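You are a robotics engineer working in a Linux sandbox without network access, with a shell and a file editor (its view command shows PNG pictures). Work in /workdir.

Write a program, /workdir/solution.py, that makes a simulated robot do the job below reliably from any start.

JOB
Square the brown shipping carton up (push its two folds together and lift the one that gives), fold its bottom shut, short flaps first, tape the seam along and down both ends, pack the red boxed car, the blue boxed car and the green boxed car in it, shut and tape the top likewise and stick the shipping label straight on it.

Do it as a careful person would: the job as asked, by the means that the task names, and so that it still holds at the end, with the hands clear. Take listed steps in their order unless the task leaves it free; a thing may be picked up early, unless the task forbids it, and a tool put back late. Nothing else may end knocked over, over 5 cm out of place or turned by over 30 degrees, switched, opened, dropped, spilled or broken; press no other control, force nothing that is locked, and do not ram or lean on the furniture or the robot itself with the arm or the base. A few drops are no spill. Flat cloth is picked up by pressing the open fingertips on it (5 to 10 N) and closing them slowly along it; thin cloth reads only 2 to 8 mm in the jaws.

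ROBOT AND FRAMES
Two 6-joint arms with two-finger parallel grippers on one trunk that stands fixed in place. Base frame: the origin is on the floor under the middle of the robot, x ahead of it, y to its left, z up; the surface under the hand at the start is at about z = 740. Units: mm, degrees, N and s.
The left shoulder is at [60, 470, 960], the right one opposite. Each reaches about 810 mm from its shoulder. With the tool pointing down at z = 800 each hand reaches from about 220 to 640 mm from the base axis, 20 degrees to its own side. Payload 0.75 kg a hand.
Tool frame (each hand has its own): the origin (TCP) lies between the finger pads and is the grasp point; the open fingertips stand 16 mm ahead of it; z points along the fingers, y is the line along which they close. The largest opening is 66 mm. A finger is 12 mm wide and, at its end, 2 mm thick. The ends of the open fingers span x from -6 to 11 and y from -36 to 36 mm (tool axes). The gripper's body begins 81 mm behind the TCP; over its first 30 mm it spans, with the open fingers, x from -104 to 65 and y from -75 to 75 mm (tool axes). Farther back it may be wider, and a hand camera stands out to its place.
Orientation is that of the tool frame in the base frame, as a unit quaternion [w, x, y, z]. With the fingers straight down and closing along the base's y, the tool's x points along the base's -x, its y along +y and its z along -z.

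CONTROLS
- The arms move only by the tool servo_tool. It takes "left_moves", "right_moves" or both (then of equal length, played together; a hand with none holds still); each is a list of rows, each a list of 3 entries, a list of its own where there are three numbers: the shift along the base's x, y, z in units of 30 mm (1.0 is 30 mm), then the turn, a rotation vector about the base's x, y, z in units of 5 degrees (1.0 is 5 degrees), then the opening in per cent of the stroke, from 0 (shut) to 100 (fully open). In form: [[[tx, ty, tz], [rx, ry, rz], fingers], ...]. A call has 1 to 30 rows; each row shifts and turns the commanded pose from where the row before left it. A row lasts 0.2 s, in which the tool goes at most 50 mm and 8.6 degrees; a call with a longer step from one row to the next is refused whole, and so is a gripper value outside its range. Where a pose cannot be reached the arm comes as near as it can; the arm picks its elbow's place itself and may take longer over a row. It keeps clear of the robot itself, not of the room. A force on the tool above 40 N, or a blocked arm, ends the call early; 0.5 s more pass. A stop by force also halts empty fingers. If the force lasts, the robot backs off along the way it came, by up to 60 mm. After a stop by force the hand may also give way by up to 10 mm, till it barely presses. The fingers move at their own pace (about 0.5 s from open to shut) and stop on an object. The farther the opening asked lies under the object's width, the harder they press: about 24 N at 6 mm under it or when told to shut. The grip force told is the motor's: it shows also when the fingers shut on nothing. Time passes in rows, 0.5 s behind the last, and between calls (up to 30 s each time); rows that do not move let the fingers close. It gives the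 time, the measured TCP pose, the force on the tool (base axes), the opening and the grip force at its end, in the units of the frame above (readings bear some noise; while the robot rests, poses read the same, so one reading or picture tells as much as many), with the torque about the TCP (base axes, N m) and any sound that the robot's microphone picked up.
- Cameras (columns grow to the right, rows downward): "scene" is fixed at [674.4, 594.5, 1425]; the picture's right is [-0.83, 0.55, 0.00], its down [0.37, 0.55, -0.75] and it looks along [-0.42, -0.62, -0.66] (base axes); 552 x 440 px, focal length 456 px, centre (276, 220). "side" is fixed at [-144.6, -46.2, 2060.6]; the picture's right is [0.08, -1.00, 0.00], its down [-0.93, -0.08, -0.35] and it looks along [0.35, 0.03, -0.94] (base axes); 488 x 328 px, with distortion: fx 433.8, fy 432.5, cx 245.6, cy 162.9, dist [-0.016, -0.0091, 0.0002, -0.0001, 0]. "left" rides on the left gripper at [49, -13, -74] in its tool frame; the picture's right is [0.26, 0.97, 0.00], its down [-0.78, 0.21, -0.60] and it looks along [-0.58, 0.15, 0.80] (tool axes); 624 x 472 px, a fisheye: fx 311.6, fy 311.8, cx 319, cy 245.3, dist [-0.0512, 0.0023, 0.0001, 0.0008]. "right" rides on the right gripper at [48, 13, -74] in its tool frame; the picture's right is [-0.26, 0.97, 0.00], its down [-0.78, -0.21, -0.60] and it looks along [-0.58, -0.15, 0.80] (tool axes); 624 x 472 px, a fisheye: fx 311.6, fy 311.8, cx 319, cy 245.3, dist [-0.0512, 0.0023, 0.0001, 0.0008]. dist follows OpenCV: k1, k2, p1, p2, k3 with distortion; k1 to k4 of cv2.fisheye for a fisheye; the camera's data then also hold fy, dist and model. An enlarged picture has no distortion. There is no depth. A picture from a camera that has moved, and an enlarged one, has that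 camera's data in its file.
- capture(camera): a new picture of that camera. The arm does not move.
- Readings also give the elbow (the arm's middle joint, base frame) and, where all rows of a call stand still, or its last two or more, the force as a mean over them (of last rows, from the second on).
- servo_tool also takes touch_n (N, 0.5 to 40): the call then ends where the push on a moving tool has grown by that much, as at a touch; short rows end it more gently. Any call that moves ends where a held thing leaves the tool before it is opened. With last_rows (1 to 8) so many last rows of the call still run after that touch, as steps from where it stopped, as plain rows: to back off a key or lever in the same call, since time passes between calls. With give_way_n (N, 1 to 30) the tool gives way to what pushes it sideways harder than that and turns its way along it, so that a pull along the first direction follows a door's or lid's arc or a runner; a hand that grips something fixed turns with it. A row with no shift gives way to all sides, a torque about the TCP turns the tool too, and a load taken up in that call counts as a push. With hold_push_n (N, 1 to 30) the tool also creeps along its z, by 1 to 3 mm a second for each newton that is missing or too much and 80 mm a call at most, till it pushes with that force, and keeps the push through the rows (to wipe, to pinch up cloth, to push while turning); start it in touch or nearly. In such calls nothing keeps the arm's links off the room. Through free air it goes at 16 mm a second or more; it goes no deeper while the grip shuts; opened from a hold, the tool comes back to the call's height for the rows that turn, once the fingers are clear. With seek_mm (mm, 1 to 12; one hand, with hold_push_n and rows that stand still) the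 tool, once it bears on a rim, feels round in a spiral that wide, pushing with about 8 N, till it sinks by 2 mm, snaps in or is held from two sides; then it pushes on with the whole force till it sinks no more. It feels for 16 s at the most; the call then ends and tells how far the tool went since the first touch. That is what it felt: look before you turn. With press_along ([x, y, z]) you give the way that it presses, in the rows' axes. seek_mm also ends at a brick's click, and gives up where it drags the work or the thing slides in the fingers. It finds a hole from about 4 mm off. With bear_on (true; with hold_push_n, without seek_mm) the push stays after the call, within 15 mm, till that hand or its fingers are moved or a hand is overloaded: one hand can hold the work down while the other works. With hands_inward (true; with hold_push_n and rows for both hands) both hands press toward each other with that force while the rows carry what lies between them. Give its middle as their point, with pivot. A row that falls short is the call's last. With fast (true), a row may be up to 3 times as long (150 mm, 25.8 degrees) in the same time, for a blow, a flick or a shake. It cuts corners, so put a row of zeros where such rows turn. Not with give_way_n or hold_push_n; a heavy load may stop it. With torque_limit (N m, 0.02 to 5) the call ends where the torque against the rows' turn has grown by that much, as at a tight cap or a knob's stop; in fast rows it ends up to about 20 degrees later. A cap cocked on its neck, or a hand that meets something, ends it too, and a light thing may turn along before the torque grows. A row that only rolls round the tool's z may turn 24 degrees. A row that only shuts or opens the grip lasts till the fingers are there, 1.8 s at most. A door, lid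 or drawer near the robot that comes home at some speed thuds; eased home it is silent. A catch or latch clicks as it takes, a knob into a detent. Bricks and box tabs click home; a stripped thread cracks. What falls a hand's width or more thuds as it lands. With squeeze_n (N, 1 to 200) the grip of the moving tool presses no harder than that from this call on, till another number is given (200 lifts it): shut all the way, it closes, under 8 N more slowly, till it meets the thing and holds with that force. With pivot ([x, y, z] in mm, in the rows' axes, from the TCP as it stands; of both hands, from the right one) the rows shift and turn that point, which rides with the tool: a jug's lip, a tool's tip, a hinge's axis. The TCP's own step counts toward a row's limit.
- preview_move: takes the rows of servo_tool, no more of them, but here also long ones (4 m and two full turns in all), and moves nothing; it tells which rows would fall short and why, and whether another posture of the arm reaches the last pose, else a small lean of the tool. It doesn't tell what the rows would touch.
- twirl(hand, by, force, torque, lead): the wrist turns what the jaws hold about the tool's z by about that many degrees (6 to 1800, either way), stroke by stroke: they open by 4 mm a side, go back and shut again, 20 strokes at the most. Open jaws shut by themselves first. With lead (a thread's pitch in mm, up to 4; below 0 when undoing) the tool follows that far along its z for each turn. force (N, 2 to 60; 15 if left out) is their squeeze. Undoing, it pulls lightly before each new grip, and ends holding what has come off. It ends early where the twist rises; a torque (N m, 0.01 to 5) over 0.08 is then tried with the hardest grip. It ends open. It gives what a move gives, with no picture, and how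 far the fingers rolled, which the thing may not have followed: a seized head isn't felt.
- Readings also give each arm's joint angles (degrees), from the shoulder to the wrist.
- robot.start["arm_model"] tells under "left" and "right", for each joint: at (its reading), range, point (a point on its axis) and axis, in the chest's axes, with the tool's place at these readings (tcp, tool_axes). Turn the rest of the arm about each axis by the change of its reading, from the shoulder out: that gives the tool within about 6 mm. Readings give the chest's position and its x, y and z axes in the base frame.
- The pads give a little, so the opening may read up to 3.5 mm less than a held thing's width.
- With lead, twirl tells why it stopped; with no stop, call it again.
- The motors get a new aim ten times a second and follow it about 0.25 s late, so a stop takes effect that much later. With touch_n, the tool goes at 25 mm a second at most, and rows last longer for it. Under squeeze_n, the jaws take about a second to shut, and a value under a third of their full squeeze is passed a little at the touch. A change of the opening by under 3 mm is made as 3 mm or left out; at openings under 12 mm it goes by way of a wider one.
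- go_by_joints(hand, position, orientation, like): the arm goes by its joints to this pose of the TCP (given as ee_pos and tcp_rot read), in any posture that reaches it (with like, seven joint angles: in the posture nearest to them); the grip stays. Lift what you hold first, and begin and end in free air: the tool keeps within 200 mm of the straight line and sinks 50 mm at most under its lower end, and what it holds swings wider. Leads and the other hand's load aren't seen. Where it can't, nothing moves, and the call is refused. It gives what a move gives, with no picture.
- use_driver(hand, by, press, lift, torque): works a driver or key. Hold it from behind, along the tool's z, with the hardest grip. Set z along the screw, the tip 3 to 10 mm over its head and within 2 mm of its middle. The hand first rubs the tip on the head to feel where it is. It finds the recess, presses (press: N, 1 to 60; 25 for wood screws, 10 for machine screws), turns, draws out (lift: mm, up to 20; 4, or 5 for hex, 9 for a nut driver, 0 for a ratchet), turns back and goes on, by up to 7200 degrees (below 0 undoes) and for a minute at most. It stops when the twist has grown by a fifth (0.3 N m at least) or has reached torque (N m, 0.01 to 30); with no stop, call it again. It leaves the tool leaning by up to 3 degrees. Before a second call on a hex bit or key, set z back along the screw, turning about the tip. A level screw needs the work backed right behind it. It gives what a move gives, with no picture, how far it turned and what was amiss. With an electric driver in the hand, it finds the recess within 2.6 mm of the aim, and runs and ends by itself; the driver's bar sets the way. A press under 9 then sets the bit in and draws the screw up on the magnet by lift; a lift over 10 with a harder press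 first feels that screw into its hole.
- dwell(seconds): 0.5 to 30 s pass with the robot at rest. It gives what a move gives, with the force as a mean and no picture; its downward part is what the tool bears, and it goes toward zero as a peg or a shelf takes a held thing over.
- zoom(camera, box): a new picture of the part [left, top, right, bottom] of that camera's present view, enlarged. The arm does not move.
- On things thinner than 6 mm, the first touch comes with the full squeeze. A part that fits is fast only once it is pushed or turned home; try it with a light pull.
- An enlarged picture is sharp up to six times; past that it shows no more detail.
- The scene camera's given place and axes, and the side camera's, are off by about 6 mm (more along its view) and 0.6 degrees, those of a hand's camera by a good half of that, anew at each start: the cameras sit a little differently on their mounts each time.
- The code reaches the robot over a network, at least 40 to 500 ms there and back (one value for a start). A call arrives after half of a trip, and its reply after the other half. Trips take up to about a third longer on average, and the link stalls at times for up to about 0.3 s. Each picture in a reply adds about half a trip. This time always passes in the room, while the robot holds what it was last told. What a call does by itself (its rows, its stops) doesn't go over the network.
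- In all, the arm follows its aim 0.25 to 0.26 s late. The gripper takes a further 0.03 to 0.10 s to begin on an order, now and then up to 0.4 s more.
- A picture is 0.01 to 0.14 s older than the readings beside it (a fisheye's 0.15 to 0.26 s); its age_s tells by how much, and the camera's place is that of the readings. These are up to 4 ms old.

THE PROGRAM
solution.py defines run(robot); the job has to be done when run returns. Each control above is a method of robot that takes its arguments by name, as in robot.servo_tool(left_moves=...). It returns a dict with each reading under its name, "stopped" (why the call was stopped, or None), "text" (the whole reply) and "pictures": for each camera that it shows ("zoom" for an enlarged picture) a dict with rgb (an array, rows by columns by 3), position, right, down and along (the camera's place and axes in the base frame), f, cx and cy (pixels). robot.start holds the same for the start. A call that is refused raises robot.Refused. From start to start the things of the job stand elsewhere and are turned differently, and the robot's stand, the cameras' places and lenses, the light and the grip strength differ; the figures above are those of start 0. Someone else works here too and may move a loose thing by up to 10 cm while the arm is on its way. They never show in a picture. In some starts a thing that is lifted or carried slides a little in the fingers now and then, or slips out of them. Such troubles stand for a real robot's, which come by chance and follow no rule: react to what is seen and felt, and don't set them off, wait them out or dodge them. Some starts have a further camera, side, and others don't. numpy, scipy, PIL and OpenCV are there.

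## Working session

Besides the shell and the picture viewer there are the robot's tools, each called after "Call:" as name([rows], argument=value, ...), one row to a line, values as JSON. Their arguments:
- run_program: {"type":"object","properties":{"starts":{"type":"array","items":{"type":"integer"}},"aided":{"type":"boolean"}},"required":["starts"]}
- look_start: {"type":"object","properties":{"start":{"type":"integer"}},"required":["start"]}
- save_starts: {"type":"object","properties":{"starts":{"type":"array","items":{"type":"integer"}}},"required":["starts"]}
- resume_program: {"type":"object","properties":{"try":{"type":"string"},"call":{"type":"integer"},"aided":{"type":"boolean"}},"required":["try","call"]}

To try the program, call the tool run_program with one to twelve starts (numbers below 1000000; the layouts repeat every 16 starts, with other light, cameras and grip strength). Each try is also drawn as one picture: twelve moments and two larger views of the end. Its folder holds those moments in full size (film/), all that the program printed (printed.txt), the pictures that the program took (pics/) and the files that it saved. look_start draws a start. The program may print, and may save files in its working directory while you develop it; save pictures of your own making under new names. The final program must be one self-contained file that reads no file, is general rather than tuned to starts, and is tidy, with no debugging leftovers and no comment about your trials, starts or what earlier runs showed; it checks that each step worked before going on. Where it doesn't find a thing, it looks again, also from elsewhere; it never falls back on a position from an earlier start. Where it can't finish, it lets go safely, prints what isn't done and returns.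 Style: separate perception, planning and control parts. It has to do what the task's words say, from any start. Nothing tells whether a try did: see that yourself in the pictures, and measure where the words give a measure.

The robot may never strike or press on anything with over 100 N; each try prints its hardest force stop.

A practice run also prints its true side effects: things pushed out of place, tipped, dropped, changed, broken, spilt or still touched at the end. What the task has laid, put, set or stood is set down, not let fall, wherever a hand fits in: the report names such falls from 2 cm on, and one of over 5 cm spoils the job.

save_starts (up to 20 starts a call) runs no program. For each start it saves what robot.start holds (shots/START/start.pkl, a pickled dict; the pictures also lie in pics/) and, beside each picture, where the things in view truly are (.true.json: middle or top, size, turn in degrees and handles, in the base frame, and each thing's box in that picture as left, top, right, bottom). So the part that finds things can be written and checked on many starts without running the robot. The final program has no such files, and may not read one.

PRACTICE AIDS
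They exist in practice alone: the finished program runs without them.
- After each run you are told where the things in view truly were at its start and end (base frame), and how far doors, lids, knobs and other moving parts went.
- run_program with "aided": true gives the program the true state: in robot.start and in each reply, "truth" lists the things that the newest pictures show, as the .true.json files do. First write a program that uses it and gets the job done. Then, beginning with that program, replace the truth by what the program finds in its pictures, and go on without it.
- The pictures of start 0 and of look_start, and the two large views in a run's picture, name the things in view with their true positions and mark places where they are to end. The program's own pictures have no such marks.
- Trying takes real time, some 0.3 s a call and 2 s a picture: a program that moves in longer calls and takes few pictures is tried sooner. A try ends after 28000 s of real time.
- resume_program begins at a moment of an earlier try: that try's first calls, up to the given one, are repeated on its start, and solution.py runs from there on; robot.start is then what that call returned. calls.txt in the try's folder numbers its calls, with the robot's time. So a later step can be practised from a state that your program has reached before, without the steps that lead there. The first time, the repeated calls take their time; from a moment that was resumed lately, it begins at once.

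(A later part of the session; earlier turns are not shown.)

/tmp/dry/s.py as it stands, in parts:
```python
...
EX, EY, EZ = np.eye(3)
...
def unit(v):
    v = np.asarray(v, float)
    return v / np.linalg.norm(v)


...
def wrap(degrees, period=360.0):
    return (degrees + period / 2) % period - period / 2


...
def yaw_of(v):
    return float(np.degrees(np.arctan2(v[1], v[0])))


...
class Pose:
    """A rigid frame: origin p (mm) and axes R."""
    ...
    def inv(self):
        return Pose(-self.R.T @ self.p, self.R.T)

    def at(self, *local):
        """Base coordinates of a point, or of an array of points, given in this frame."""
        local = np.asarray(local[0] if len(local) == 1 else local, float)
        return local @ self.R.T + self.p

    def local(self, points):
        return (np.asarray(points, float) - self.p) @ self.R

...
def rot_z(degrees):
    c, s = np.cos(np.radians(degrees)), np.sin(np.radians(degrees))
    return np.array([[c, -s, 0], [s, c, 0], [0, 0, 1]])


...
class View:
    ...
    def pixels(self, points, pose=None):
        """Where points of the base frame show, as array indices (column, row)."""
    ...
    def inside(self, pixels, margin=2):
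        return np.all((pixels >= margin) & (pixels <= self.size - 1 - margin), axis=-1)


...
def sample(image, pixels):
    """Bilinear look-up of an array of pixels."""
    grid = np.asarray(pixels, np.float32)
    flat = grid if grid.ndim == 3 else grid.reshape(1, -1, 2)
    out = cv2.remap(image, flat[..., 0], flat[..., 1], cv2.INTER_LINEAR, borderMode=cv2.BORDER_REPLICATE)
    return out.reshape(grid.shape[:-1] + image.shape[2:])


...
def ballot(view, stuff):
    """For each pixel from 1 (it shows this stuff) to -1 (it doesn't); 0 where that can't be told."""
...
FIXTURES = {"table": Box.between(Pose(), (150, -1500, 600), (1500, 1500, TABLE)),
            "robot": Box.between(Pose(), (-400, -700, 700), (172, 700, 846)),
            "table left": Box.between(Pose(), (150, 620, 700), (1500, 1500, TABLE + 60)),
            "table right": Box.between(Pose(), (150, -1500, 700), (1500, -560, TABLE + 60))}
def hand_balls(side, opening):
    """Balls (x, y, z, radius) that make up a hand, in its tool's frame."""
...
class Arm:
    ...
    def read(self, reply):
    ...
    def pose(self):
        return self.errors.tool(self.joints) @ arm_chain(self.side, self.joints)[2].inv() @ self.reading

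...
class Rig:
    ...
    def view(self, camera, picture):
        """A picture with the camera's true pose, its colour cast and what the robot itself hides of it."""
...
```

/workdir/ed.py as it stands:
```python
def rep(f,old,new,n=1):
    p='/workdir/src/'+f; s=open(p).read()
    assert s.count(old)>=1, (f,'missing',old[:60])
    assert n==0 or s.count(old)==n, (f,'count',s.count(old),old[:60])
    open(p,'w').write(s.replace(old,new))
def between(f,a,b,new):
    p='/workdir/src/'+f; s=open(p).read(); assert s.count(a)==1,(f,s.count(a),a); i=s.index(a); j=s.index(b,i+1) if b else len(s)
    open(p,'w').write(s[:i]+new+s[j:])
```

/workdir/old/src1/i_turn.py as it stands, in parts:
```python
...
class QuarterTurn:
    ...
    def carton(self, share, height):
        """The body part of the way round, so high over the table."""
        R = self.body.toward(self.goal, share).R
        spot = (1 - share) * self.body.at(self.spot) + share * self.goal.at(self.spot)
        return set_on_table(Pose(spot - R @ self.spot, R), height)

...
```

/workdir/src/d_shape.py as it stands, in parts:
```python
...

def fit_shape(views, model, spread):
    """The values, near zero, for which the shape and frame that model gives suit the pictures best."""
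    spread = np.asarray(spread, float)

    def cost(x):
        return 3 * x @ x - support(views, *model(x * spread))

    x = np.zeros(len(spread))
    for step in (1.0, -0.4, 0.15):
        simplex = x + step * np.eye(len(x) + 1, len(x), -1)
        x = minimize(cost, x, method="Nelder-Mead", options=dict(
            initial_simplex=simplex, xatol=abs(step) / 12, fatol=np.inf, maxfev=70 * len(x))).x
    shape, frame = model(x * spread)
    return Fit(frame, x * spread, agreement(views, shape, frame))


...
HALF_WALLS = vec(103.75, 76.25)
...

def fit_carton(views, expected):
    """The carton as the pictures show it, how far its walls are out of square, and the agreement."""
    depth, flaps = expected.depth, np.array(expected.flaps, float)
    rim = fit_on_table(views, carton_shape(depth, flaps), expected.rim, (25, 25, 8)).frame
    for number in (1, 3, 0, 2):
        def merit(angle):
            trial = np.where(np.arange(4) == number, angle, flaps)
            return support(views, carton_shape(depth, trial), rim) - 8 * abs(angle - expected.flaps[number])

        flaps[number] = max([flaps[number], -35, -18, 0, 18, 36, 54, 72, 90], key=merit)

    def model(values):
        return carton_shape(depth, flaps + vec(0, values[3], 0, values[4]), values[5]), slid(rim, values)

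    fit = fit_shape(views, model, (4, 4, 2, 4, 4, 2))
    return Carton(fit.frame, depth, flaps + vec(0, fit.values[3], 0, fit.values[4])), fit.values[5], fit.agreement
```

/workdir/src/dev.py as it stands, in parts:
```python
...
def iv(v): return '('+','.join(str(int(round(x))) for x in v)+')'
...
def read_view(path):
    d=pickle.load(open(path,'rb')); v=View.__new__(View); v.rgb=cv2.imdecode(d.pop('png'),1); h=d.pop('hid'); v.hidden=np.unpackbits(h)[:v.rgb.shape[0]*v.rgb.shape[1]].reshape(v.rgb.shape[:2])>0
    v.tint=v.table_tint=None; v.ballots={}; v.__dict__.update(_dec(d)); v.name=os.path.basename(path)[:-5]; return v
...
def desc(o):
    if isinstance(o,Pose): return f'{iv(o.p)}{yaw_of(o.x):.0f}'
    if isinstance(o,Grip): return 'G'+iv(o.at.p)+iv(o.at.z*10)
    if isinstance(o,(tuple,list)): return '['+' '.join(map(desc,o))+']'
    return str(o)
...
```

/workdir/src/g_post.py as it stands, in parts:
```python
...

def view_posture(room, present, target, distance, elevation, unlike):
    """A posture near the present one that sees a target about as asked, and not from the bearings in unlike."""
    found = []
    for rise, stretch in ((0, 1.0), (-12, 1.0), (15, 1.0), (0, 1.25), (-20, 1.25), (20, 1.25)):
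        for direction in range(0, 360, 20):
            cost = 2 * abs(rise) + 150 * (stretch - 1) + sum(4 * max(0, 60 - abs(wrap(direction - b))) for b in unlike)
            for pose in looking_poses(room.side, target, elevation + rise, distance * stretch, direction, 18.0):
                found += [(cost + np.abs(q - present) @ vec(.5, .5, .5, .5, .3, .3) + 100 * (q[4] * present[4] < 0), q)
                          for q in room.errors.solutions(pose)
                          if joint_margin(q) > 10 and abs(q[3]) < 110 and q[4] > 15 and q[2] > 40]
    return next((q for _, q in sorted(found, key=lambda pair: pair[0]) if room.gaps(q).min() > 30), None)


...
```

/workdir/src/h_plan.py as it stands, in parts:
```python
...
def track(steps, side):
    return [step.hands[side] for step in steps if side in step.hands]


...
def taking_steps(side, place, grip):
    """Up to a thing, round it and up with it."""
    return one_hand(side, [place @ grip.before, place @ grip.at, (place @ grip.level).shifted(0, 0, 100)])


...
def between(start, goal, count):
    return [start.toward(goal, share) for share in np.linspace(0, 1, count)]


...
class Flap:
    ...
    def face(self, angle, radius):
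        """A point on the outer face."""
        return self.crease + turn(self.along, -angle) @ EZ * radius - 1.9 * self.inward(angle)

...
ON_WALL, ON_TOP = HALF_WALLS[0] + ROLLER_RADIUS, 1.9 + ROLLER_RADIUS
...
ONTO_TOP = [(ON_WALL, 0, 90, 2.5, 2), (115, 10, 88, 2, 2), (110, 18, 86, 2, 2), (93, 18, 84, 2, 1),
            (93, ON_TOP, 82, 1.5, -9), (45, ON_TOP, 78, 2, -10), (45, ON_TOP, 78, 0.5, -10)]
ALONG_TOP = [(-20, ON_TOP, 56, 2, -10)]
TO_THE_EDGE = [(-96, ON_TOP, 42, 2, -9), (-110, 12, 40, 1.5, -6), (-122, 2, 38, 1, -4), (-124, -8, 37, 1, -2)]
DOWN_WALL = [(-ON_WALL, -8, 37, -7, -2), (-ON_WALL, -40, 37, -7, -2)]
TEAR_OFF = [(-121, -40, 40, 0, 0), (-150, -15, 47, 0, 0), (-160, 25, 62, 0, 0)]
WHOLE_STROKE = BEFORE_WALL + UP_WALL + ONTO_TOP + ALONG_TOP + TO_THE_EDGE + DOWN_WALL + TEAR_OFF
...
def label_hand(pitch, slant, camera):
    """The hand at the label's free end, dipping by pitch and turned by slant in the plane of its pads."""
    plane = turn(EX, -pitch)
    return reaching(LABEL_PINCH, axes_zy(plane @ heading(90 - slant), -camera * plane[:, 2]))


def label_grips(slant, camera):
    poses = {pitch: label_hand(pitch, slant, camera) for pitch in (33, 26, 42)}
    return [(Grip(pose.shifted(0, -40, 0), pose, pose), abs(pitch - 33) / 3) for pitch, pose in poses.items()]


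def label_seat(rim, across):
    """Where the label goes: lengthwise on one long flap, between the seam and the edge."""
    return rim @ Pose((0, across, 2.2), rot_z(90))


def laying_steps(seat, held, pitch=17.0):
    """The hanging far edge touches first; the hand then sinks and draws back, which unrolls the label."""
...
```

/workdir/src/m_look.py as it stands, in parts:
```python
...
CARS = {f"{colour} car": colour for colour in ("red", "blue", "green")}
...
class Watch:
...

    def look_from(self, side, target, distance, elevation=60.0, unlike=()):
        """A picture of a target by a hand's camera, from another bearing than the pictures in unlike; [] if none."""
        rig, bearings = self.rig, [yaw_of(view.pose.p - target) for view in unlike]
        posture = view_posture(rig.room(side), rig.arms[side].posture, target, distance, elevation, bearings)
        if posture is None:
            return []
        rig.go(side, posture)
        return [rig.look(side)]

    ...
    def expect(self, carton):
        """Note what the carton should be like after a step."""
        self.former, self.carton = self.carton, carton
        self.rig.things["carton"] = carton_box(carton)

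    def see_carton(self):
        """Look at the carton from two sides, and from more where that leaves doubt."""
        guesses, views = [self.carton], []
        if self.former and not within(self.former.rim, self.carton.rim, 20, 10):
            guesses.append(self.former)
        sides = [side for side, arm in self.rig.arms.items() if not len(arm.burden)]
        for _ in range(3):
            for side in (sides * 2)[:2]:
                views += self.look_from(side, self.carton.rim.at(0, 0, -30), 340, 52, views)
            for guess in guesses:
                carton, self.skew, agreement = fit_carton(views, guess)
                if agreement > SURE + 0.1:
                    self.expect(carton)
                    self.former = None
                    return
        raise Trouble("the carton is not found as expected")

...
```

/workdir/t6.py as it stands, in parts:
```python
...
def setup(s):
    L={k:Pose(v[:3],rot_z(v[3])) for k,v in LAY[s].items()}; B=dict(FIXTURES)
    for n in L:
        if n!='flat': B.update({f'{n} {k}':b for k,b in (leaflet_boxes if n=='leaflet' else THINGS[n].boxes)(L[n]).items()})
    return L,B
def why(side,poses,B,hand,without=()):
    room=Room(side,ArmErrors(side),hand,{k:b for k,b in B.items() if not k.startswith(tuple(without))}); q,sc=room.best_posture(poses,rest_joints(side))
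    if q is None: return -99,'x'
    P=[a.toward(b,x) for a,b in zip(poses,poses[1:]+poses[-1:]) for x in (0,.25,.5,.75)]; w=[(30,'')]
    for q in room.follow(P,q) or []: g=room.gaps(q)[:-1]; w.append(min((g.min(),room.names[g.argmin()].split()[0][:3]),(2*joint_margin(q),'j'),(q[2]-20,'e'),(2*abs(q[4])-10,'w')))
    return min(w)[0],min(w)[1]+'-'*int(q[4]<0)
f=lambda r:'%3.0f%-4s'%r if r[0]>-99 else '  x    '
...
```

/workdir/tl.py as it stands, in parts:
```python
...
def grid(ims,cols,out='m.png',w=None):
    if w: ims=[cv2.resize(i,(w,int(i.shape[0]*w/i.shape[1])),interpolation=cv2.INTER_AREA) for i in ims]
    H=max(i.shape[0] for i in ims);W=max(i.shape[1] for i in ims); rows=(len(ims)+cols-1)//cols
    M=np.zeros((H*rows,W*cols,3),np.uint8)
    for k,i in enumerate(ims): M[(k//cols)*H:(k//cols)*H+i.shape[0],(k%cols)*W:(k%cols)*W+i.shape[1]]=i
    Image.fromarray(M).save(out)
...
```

View /workdir/runs/084_start1/film.png

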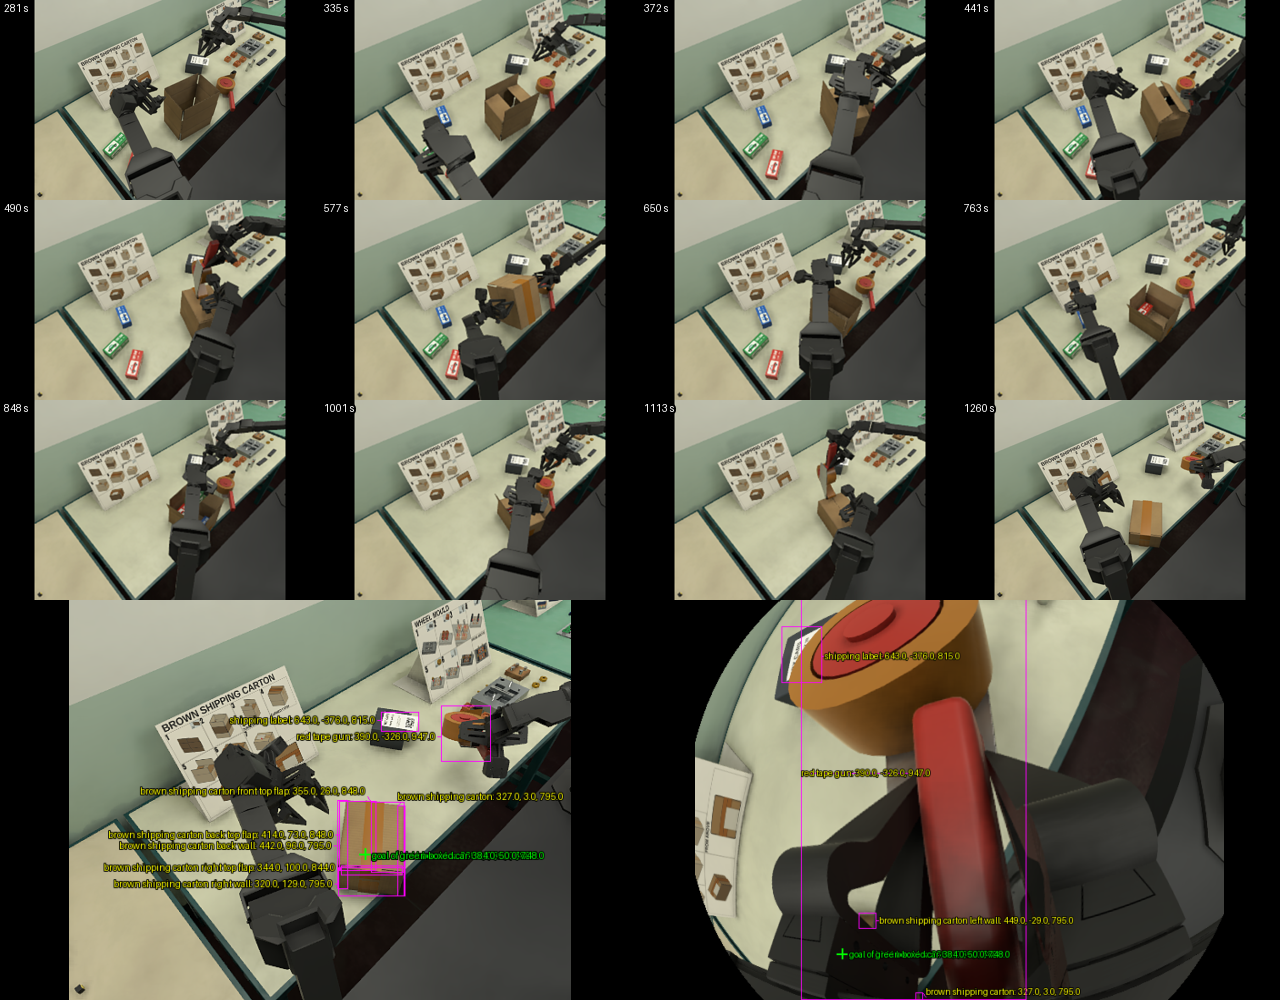

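```bash
cd /workdir; ls runs/084_start1/*.view | tail -22 | xargs -n1 basename | tr '\n' ' '; cat > /tmp/a.py <<'E'
exec(open('/workdir/tl.py').read())
d='/workdir/runs/084_start1/'
ims=[]
for n in ['v0248left','v0250left','v0277left','v0279right','v0572left','v0574left','v0590left','v0592left','v0605left']:
    v=read_view(d+n+'.view'); c=v.extra['carton']; p=v.pixels(c.rim.at(0,0,-40)); im=cv2.getRectSubPix(v.rgb,(240,240),tuple(map(float,p))); im=cv2.resize(im,(420,420),interpolation=cv2.INTER_CUBIC); cv2.putText(im,n,(5,15),0,.5,(255,255,0)); ims.append(im)
grid(ims,3)
E
python3 /tmp/a.py; grep -l "snap\|tear\|cut" exp/*.py
```

```text
v0477right.view v0487left.view v0489right.view v0493right.view v0494left.view v0512left.view v0514right.view v0518right.view v0530left.view v0535left.view v0536right.view v0572left.view v0574left.view v0579left.view v0590left.view v0592left.view v0594left.view v0605left.view v0607left.view v0611left.view v0622left.view v0624left.view exp/e13.py
exp/e16.py
exp/e2.py
exp/e3.py
exp/e54.py
```

View /workdir/m.png

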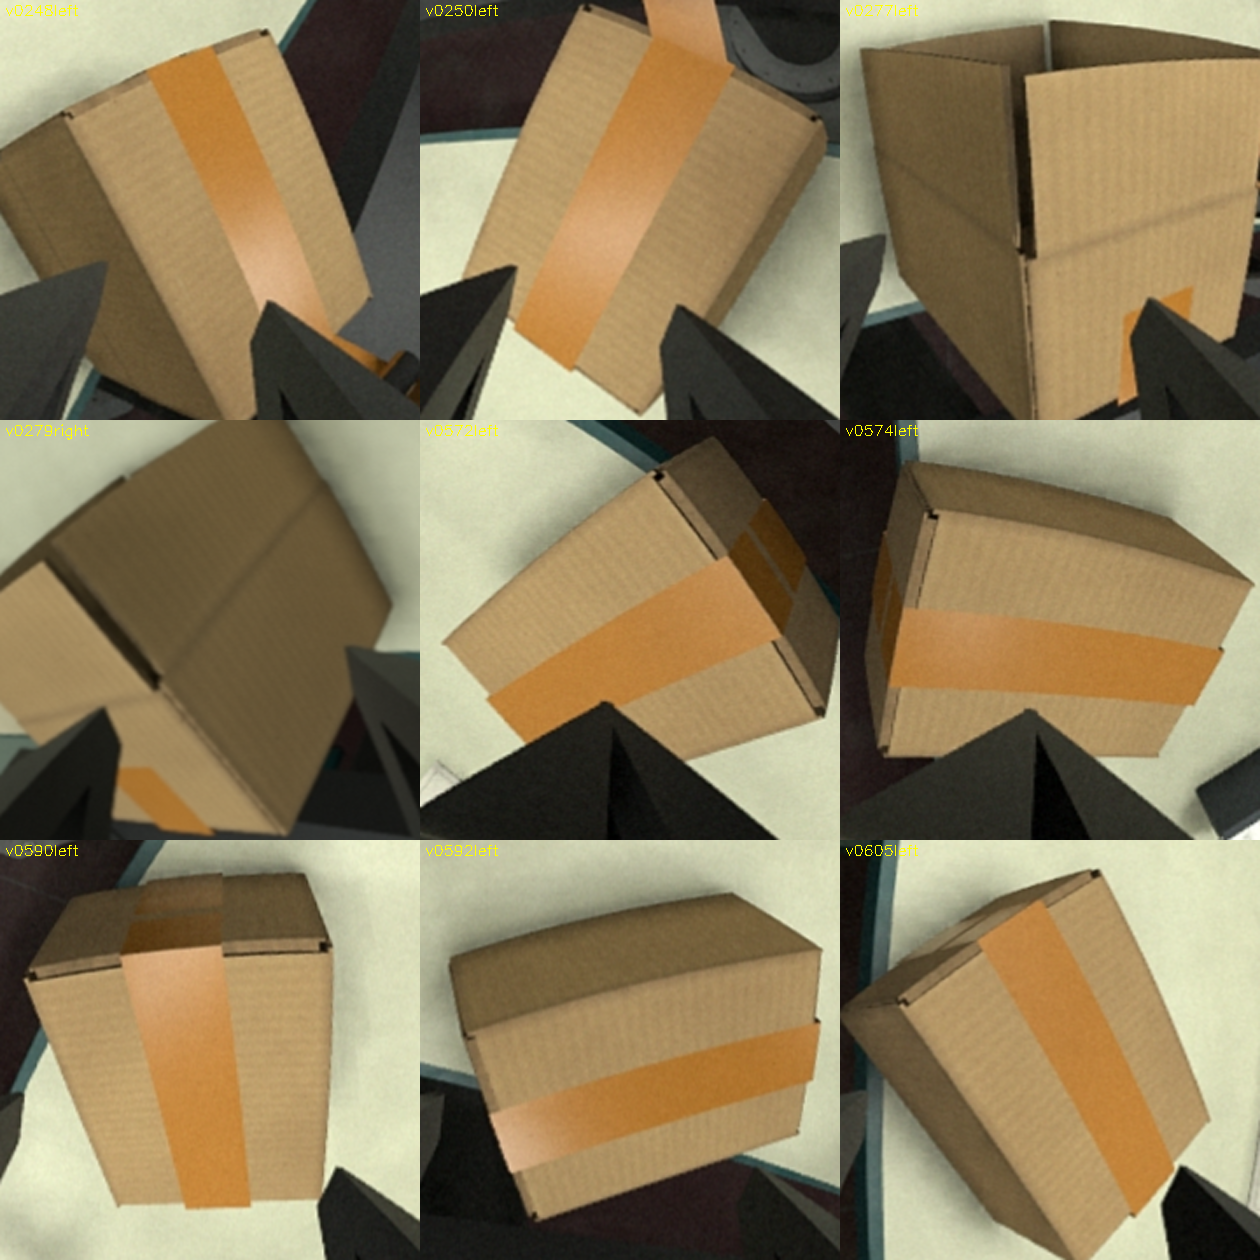

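```bash
cd /workdir; cat t6.py; cat t10.py; cat dry.py
```

```text
from tl import *
LAY=pickle.load(open('layouts.pkl','rb'))
def setup(s):
    L={k:Pose(v[:3],rot_z(v[3])) for k,v in LAY[s].items()}; B=dict(FIXTURES)
    for n in L:
        if n!='flat': B.update({f'{n} {k}':b for k,b in (leaflet_boxes if n=='leaflet' else THINGS[n].boxes)(L[n]).items()})
    return L,B
def why(side,poses,B,hand,without=()):
    room=Room(side,ArmErrors(side),hand,{k:b for k,b in B.items() if not k.startswith(tuple(without))}); q,sc=room.best_posture(poses,rest_joints(side))
    if q is None: return -99,'x'
    P=[a.toward(b,x) for a,b in zip(poses,poses[1:]+poses[-1:]) for x in (0,.25,.5,.75)]; w=[(30,'')]
    for q in room.follow(P,q) or []: g=room.gaps(q)[:-1]; w.append(min((g.min(),room.names[g.argmin()].split()[0][:3]),(2*joint_margin(q),'j'),(q[2]-20,'e'),(2*abs(q[4])-10,'w')))
    return min(w)[0],min(w)[1]+'-'*int(q[4]<0)
f=lambda r:'%3.0f%-4s'%r if r[0]>-99 else '  x    '
if __name__=='__main__':
  for s in range(16):
    L,B=setup(s); flat=L['flat']; o=f'{s:2d} L'
    for lean in (20,10,0,-10):
        o+=f(why('left',[beside_folds(flat,8,h,h,lean)['left'] for h in (50,3)],B,hand_balls('left',50),('table',)))
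    o+=' R'
    for lean in (20,14,8,0):
        o+=f(why('right',[beside_folds(flat,8,50,50,lean)['right'],beside_folds(flat,8,4,4,lean)['right']]+track(opening_steps(flat,4,6,lean),'right'),B,hand_balls('right',50),('table',)))
    print(o)
from t6 import *
B=dict(FIXTURES)
held=car_grips()[0][0][1].inv()
for yaw in (10,-8,-24,-45,-65,-85,-102,-115):
    print('yaw',yaw)
    for y in (50,10,-30):
        o=f' y{y:4d} '
        for x in (340,370,400,430):
            o+='|'
            for flip in (0,180):
                rim=Pose((x,y,848),rot_z(yaw+flip))
                o+=f(min(why('left',track(packing_steps(rim,CAR,n,held),'left'),B,hand_balls('left',66),('table',)) for n in range(3)))
        print(o)
"""kinematic dry run of the job in stored layouts: python3 dry.py 0 1 2 [-v]"""
import sys,os,glob,pickle,time,traceback,json,numpy as np
SRC=''.join(open(f).read() for f in sorted(glob.glob('/workdir/src/[a-z]_*.py')))+open('/workdir/src/dev.py').read()
os.makedirs('/tmp/dry',exist_ok=True); open('/tmp/dry/s.py','w').write(SRC); os.chdir('/tmp/dry')
LAY=pickle.load(open('/workdir/layouts.pkl','rb')); V='-v' in sys.argv
def one(s):
    G={}; exec(compile(SRC,'/tmp/dry/s.py','exec'),G); globals().update({k:G[k] for k in('Pose','rot_z','vec','iv','Watch','Rig','SIDES')}); G['DRY']=True; out=[]
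    G['log']=lambda *a: out.append(' '.join(map(str,a)))
    L={k:Pose(v[:3],rot_z(v[3])) for k,v in LAY[s%16].items()}
    if s>=16:
        rng=np.random.default_rng(s)
        for k in L:
            if k!='leaflet' and rng.random()<.35:
                for _ in range(50):
                    P=L[k].shifted(G['heading'](rng.uniform(0,360))*rng.uniform(30,100)); bx=lambda n,f:[G['flat_box'](f)] if n=='flat' else list((G['leaflet_boxes'] if n=='leaflet' else G['THINGS'][n].boxes)(f).values())
                    room=G['Room']('left',None,None,{f'{n}{i}':b for n in L if n!=k for i,b in enumerate(bx(n,L[n]))}); B=np.concatenate([b.balls() for b in bx(k,P)])
                    if room.block_gaps(B).min()>15 and B[:,0].min()>190 and abs(B[:,1]).max()<520: out.append(f'  moved {k} {iv(P.p)}'); L[k]=P; break
    class Mock:
        class Refused(Exception): pass
        def __init__(m): m.t=0; m.q={k:G['rest_joints'](k) for k in SIDES}; m.o={k:66 for k in SIDES}; m.warn={}; m.start=m.reply(); m.start['pictures']={}
        def reply(m):
            r={'stopped':None,'text':'','clock':round(m.t)}
            for k,q in m.q.items():
                T=G['arm_chain'](k,q)[2]; r.update({k+'_ee_pos':T.p,k+'_tcp_rot':G['to_quat'](T.R),k+'_joint angles':np.insert(q,2,0),k+'_ft_force':[0,0,0],k+'_opening':m.o[k]})
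            return r
        def servo_tool(m,**kw):
            m.t+=.8+.2*len(kw.get('left_moves',kw.get('right_moves'))); rig=G['J'].rig; fr=[f.name for f in traceback.extract_stack()]
            for k,a in rig.arms.items():
                if k+'_moves' not in kw: continue
                q=m.q[k]=a.posture; m.o[k]=max(a.grip,50 if ('take_car' in fr or a.load) and k=='left' else 22 if k=='right' and('take_gun' in fr or a.load) else 2)
                room=rig.room(k,('carton','table')); g=room.gaps(q); nm=(room.names+['arm'])[g.argmin()]
                who=[f for f in fr if f in dir(G['Job']) or f in('fold','roll','slide')][-1]
                if g.min()<3 and not('reach_for' in fr or 'take_gun' in fr or 'stick_label' in fr and 'feeder' in nm or 'take_car' in fr or 'set_down' in fr and nm.startswith(('gun','red','blue','green'))) and (k,nm,who) not in m.warn: m.warn[k,nm,who]=1; out.append(f'  WARN {who} {k} {nm} {g.min():.0f}')
            return m.reply()
        def dwell(m,seconds): m.t+=seconds; return m.reply()
        def go_by_joints(m,hand,like,**k):
            m.t+=3; m.q[hand]=np.delete(like,2)
            if len(G['J'].rig.arms[hand].burden): out.append(f'  WARN swing while holding {hand}')
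            return m.reply()
    def survey(w):
        w.note_flat(L['flat']); w.note('leaflet',L['leaflet'],G['leaflet_boxes'])
        for n in G['THINGS']: w.note(n,L[n])
    Watch.find_flat=lambda w:[w.rig.park(k) for k in SIDES]
    def find(w,n):
        L[n]=w.places[n]
        if not w.look_from(G['THINGS'][n].side,L[n].p,G['THINGS'][n].distance,62): out.append('  WARN no view of '+n)
        w.note(n,L[n]); return L[n]
    Watch.survey=survey; Watch.find=find; Watch.flat_stayed=Watch.stayed=Watch.carton_stayed=lambda *a:True; Watch.in_hand=lambda w,s,sh,held,*a:held
    Rig.look=lambda rig,c:type('V',(),dict(pose=rig.arms[c].pose@G['hand_camera'](c)))
    G['fit_carton']=lambda views,e:(e,0,1 if len(views)>1 else 0); G['fit_on_table']=lambda v,s,f,*a:G['Fit'](f,0,1)
    G['agreement']=lambda *a:1
    m=Mock(); t0=time.time()
    try: G['dev_run'](m)
    except Exception: out.append(''.join(traceback.format_exc().splitlines(True)[-9:]))
    out=[l for i,l in enumerate(out) if V or l not in out[:i]]; tr=[i for i,l in enumerate(out) if 'TROUBLE' in l]; out=out if V or not tr else out[:tr[0]+1]+out[-1:]
    if V: print('\n'.join(out))
    else: print(s,f'{m.t:.0f}s cpu{time.time()-t0:.0f}',' '.join(l.split(None,2)[2].replace(' ',':') for l in out if l.startswith('  chose') and '-c' in sys.argv),*['\n   '+l.strip() for l in out if not l.startswith(('  chose','STAGE','   grip','END'))],flush=True)
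for a in sys.argv[1:]:
    if a[0]!='-':
        for s in (range(*map(int,a.split(':'))) if ':' in a else [int(a)]): one(s)
```

```bash
cd /workdir; cat > t11.py <<'E'
from t6 import *
B0=dict(FIXTURES)
print('feeder: slant -45 -30 -15 0 15 30 45 (cam 1 | cam -1)')
for s in range(16):
    L,B=setup(s); o=f"{s:2d} {desc(L['feeder']):22s}"
    for cam in (1,-1):
        o+='|'
        for sl in (-45,-30,-15,0,15,30,45):
            o+=f(max(why('right',track(taking_steps('right',L['feeder'],g),'right'),B,hand_balls('right',22),('table','feeder','gun')) for g,c in label_grips(sl,cam)))
    print(o, 'gun',desc(L['gun']))
for p in ((360,-35),(330,-55),(380,50)):
  for yaw in (-18,-24,-30,-40,-52,-70):
    o=f'{p} {yaw} '; rim=Pose((*p,848),rot_z(yaw))
    for cam in (1,-1):
        o+='|'
        for sl in (-45,-30,-15,0,15,30,45):
            o+=f(why('right',track(laying_steps(label_seat(rim,-31),label_hand(0,sl,cam).inv()),'right'),B0,hand_balls('right',14)))
    print(o)
E
python3 t11.py
```

```text
feeder: slant -45 -30 -15 0 15 30 45 (cam 1 | cam -1)
 0 (430,-291,815)-77     | 30-    30-    30-    30     30     30     30    | 30     30     30-    30     30-    30-    30-    gun (253,-374,740)-78
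 1 (643,-376,815)-59     | 28j-   30-    30-    30-    30-    30     30    | 25j    30     30     30     23j    30-    30-    gun (387,-354,740)-70
 2 (587,-175,815)-87     | 30-    30-    30     30     30     30     11j   | 30     30-    30     30-    30-    30-    15j-   gun (323,-215,740)-68
 3 (598,-407,815)-60     | 30-    30-    30-    30-    25j    30-    30    | 30     30     30     30     28j    30-    30-    gun (380,-399,740)-74
 4 (584,-281,815)-66     | 30-    30-    30-    30-    30     30     30    | 30     30     30     30-    30     30-    30-    gun (388,-319,740)-72
 5 (558,-328,815)-95     | 30-    30-    30-    30     30     30     30    | 30     30     30-    30-    30-    30-    30-    gun (376,-446,740)-80
 6 (568,-198,815)-95     | 30-    30-    30     30     30     30     10j   | 30     30-    30     30-    30-    30-    13j-   gun (369,-267,740)-76
 7 (592,-358,815)-96     | 30-    30-    30-    30     30     30     30    | 30     30     30-    30-    30-    30-    30-    gun (299,-399,740)-68
 8 (557,-245,815)-60     | 30-    30-    30-    30-    30     30     30    | 30     30     30     30-    29w    30-    30-    gun (338,-340,740)-70
 9 (571,-284,815)-86     | 30-    30-    30-    30     30     30     30    | 30     30     30-    30     30-    30-    30-    gun (386,-304,740)-81
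10 (531,-282,815)-99     | 30     30-    30     30     30     30     30    | 30     30-    30     30-    30-    30-    28j    gun (350,-330,740)-72
11 (596,-418,815)-126    | 30-    30     30     30     30     30     12j   | 30-    30     30     30-    30-    30-    10j    gun (350,-330,740)-72
12 (527,-355,815)-97     | 30-    30-    30-    30     30     30     30    | 30     30     30-    30-    30-    30-    30-    gun (292,-388,740)-66
13 (502,-176,815)-66     | 30-    30-    30-    30     30     30     30    | 30     30     30-    30     30-    30-    30-    gun (350,-330,740)-72
14 (497,-310,815)-62     | 30-    30-    30-    27j    27j    30     30    | 30     30     30     30     30-    30-    30-    gun (293,-317,740)-73
15 (639,-302,815)-127    | 27j    30     30     30     23j     x      x    | 30-    30     30-    30-    26j-    x      x     gun (463,-299,740)-84
(360, -35) -18 |  x      x      x      x     13j    30     30    |  x      x      x      x      9j    30     30    
(360, -35) -24 |  x      x      x      x     25j    30     30    |  x      x      x      x     22j    30     30    
(360, -35) -30 |  x      x      x     13j    30     30     30    |  x      x      x     10j    30     30     30    
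(360, -35) -40 |  x      x      7j    30     30     30     30    |  x      x      x     30j    30     30     30    
(360, -35) -52 |  x      x     30     30     30     30     30    |  x      x     28j    30     30     30     30    
(360, -35) -70 | 14j    30     30     30     30     30     24rob | 11j    30     30     30     30     30     30    
(330, -55) -18 |  x      x      x      6j    29j    30     30    |  x      x      x      x     27j    30     30    
(330, -55) -24 |  x      x      x     19j    30     30     30    |  x      x      x     17j    30     30     30    
(330, -55) -30 |  x      x      x     30j    30     30     30    |  x      x      x     27j    30     30     30    
(330, -55) -40 |  x      x     26j    30     30     30     30    |  x      x     23j    30     30     30     30    
(330, -55) -52 |  x     20j    30     30     30     30     30    |  x     19j    30     30     30     30     30    
(330, -55) -70 | 26j    30     30     30     30     25rob   2rob | 26j    30     30     30     30     30     24j   
(380, 50) -18 |  x      x      x      x      x      6j    29j   |  x      x      x      x      x      x     28j   
(380, 50) -24 |  x      x      x      x      x     21j    30    |  x      x      x      x      x     18j    30    
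(380, 50) -30 |  x      x      x      x      7j    30     30    |  x      x      x      x      x     30j    30    
(380, 50) -40 |  x      x      x      x     29j    30     30    |  x      x      x      x     27j    30     30    
(380, 50) -52 |  x      x      x     28j    30     30     30    |  x      x      x     26j    30     30     30    
(380, 50) -70 |  x      6j    30j    30     30     30     30-   |  x      x     30     30     30     30     30-   
```

```bash
cd /workdir; cat > /tmp/e.py <<'E'
from ed import *
rep('h_plan.py','''(93, ON_TOP, 82, 1.5, -9), (45, ON_TOP, 78, 2, -10), (45, ON_TOP, 78, 0.5, -10)]
ALONG_TOP = [(-20, ON_TOP, 56, 2, -10)]
TO_THE_EDGE = [(-96, ON_TOP, 42, 2, -9), (-110, 12, 40, 1.5, -6), (-122, 2, 38, 1, -4), (-124, -8, 37, 1, -2)]''',
'''(93, ON_TOP, 82, 1.5, -9), (45, ON_TOP, 78, 1.5, -10), (45, ON_TOP, 78, 0.5, -10)]
ALONG_TOP = [(-20, ON_TOP, 56, 1.2, -10)]
TO_THE_EDGE = [(-82, ON_TOP, 45, 1, -9), (-100, ON_TOP, 42, 1, -5), (-112, 11, 40, 1, -4), (-122, 2, 38, 1, -3),
               (-124, -8, 37, 1, -2)]''')
rep('h_plan.py','(-160, 25, 62, 0, 0)]','(-160, 25, 62, 0, 0), (-166, 62, 68, 0, 0)]')
between('g_post.py','def view_posture','    found = []\n    for rise','''def view_posture(room, present, target, distance, elevation, unlike, toward):
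    """A posture near the present one that sees a target about as asked: not from some bearings, if may be from one."""
''')
rep('g_post.py','''for b in unlike)
''','''for b in unlike)
            cost += 0 if toward is None else 3 * abs(wrap(direction - toward))
''')
rep('m_look.py','''elevation=60.0, unlike=()):''','''elevation=60.0, unlike=(), toward=None):''')
rep('m_look.py','''target, distance, elevation, bearings)''','''target, distance, elevation, bearings, toward)''')
rep('m_look.py','''                    self.expect(carton)
                    self.former = None
''','''                    self.expect(carton)
                    self.former, self.views = None, views
''')
open('src/m_look.py','a').write('''
    def taped(self):
        """Whether tape shows along the seam and down both ends, as far as the left hand's camera gets to see them."""
        for points, outward in tape_patches(self.carton.rim):
            middle = points.mean(0)
            if not facing_views(self.views, middle, outward):
                self.views += self.look_from("left", middle, 250, 45, toward=yaw_of(outward))
            if mean_vote(facing_views(self.views, middle, outward), "tape", points) < -0.1:
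                return False
        return True

    def in_carton(self, name):
        """Whether a car shows through the carton's opening."""
        rim = self.carton.rim
        views = self.look_from("left", rim.at(0, 0, -50), 300, 85)
        opening = rim.at(np.array(list(product(range(-95, 96, 5), range(-68, 69, 4), [0])), float))
        return mean_vote(views, CARS[name], opening) > -0.94
''')
rep('d_shape.py','''def fit_shape(''','''def mean_vote(views, stuff, points):
    """From 1 where all points show a stuff to -1 where none does; 0 where they aren't seen."""
    votes = [sample(ballot(view, stuff), pixels) * view.inside(pixels) for view in views for pixels in [view.pixels(points)]]
    return float(np.sum(votes) / (np.abs(votes).sum() + 1))


def facing_views(views, point, outward):
    return [view for view in views if unit(view.pose.p - point) @ outward > 0.3]


def fit_shape(''')
rep('d_shape.py','''def fit_carton(''','''def tape_patches(rim):
    """Points that tape must cover, on the seam and on either end, each with the direction that they face."""
    patches = [(product(range(-95, 96, 10), (-10, 0, 10), [2]), EZ)]
    patches += [(product([end * HALF_WALLS[0]], (-10, 0, 10), range(-30, -9, 4)), end * EX) for end in (1, -1)]
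    return [(rim.at(np.array(list(points), float)), rim.R @ outward) for points, outward in patches]


def fit_carton(''')
E
PYTHONPATH=. python3 /tmp/e.py; cat > /tmp/a.py <<'E'
exec(open('/workdir/tl.py').read())
d='/workdir/runs/084_start1/'
for n in ['v0248left','v0250left','v0487left','v0489right','v0572left','v0574left','v0590left','v0592left','v0605left','v0607left','v0622left']:
    v=read_view(d+n+'.view'); c=fit_carton([v],v.extra['carton'])[0]
    print(n,[(len(facing_views([v],p.mean(0),o)),round(mean_vote([v],'tape',p),2)) for p,o in tape_patches(c.rim)])
for f in sorted(glob.glob(d+'v03[2-9]*.view')+glob.glob(d+'v04[0-4]*.view')):
    v=read_view(f); rim=v.extra['carton'].rim; op=rim.at(np.array(list(product(range(-95, 96, 5), range(-68, 69, 4), [0])), float))
    print(v.name,iv(rim.local(v.pose.p)),[round(mean_vote([v],c,op),2) for c in CARS.values()])
E
python3 /tmp/a.py
```

```text
v0248left [(1, 0.36), (0, 0.61), (0, 0.0)]
v0250left [(1, 0.45), (0, 0.95), (0, 0.95)]
v0487left [(1, -0.97), (0, -0.88), (0, -0.95)]
v0489right [(1, -0.98), (0, -0.95), (0, -0.95)]
v0572left [(1, 0.97), (0, 0.86), (1, 0.95)]
v0574left [(1, 0.98), (0, 0.84), (0, 0.95)]
v0590left [(1, 0.74), (0, 0.95), (1, 0.95)]
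v0592left [(1, 0.75), (0, 0.63), (0, -0.95)]
v0605left [(1, 0.98), (0, 0.84), (0, -0.94)]
v0607left [(1, 0.52), (0, -0.94), (0, 0.95)]
v0622left [(1, 0.98), (0, 0.84), (0, -0.95)]
v0321left (129,166,233) [-1.0, -1.0, -1.0]
v0323right (89,-193,242) [-1.0, -1.0, -1.0]
v0327left (149,334,86) [0.0, 0.0, 0.0]
v0332left (9,433,22) [0.0, 0.0, 0.0]
v0337left (26,407,69) [0.0, 0.0, 0.0]
v0341left (18,46,168) [-0.57, -1.0, -1.0]
v0343right (-129,-169,243) [-1.0, -1.0, -1.0]
v0345right (90,-190,244) [-0.78, -1.0, -1.0]
v0351left (19,46,42) [0.01, -1.0, -1.0]
v0359left (217,273,87) [0.0, 0.0, 0.0]
v0362left (227,243,22) [0.0, 0.0, 0.0]
v0371left (253,232,66) [0.0, 0.0, 0.0]
v0375left (-45,47,182) [-0.75, -0.14, -1.0]
v0377right (-127,-170,241) [-0.65, -0.66, -1.0]
v0379right (91,-190,245) [-0.74, -1.0, -1.0]
v0386left (-44,47,55) [-0.81, -0.08, -1.0]
v0394left (186,458,86) [-1.0, -1.0, -1.0]
v0397left (175,436,23) [0.0, 0.0, 0.0]
v0405left (178,405,67) [0.0, 0.0, 0.0]
v0407left (-16,46,173) [-1.0, -0.99, 0.17]
v0409right (-128,-172,240) [-0.68, -0.95, -0.78]
v0411right (91,-190,245) [-0.73, -0.73, -0.76]
v0418left (-15,45,48) [-0.98, -0.93, -0.43]
v0430right (79,-150,164) [-0.81, -0.78, -0.82]
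v0443left (-151,-144,235) [-0.66, -0.92, -0.7]
v0445right (112,-180,242) [-0.71, -0.71, -0.72]
```

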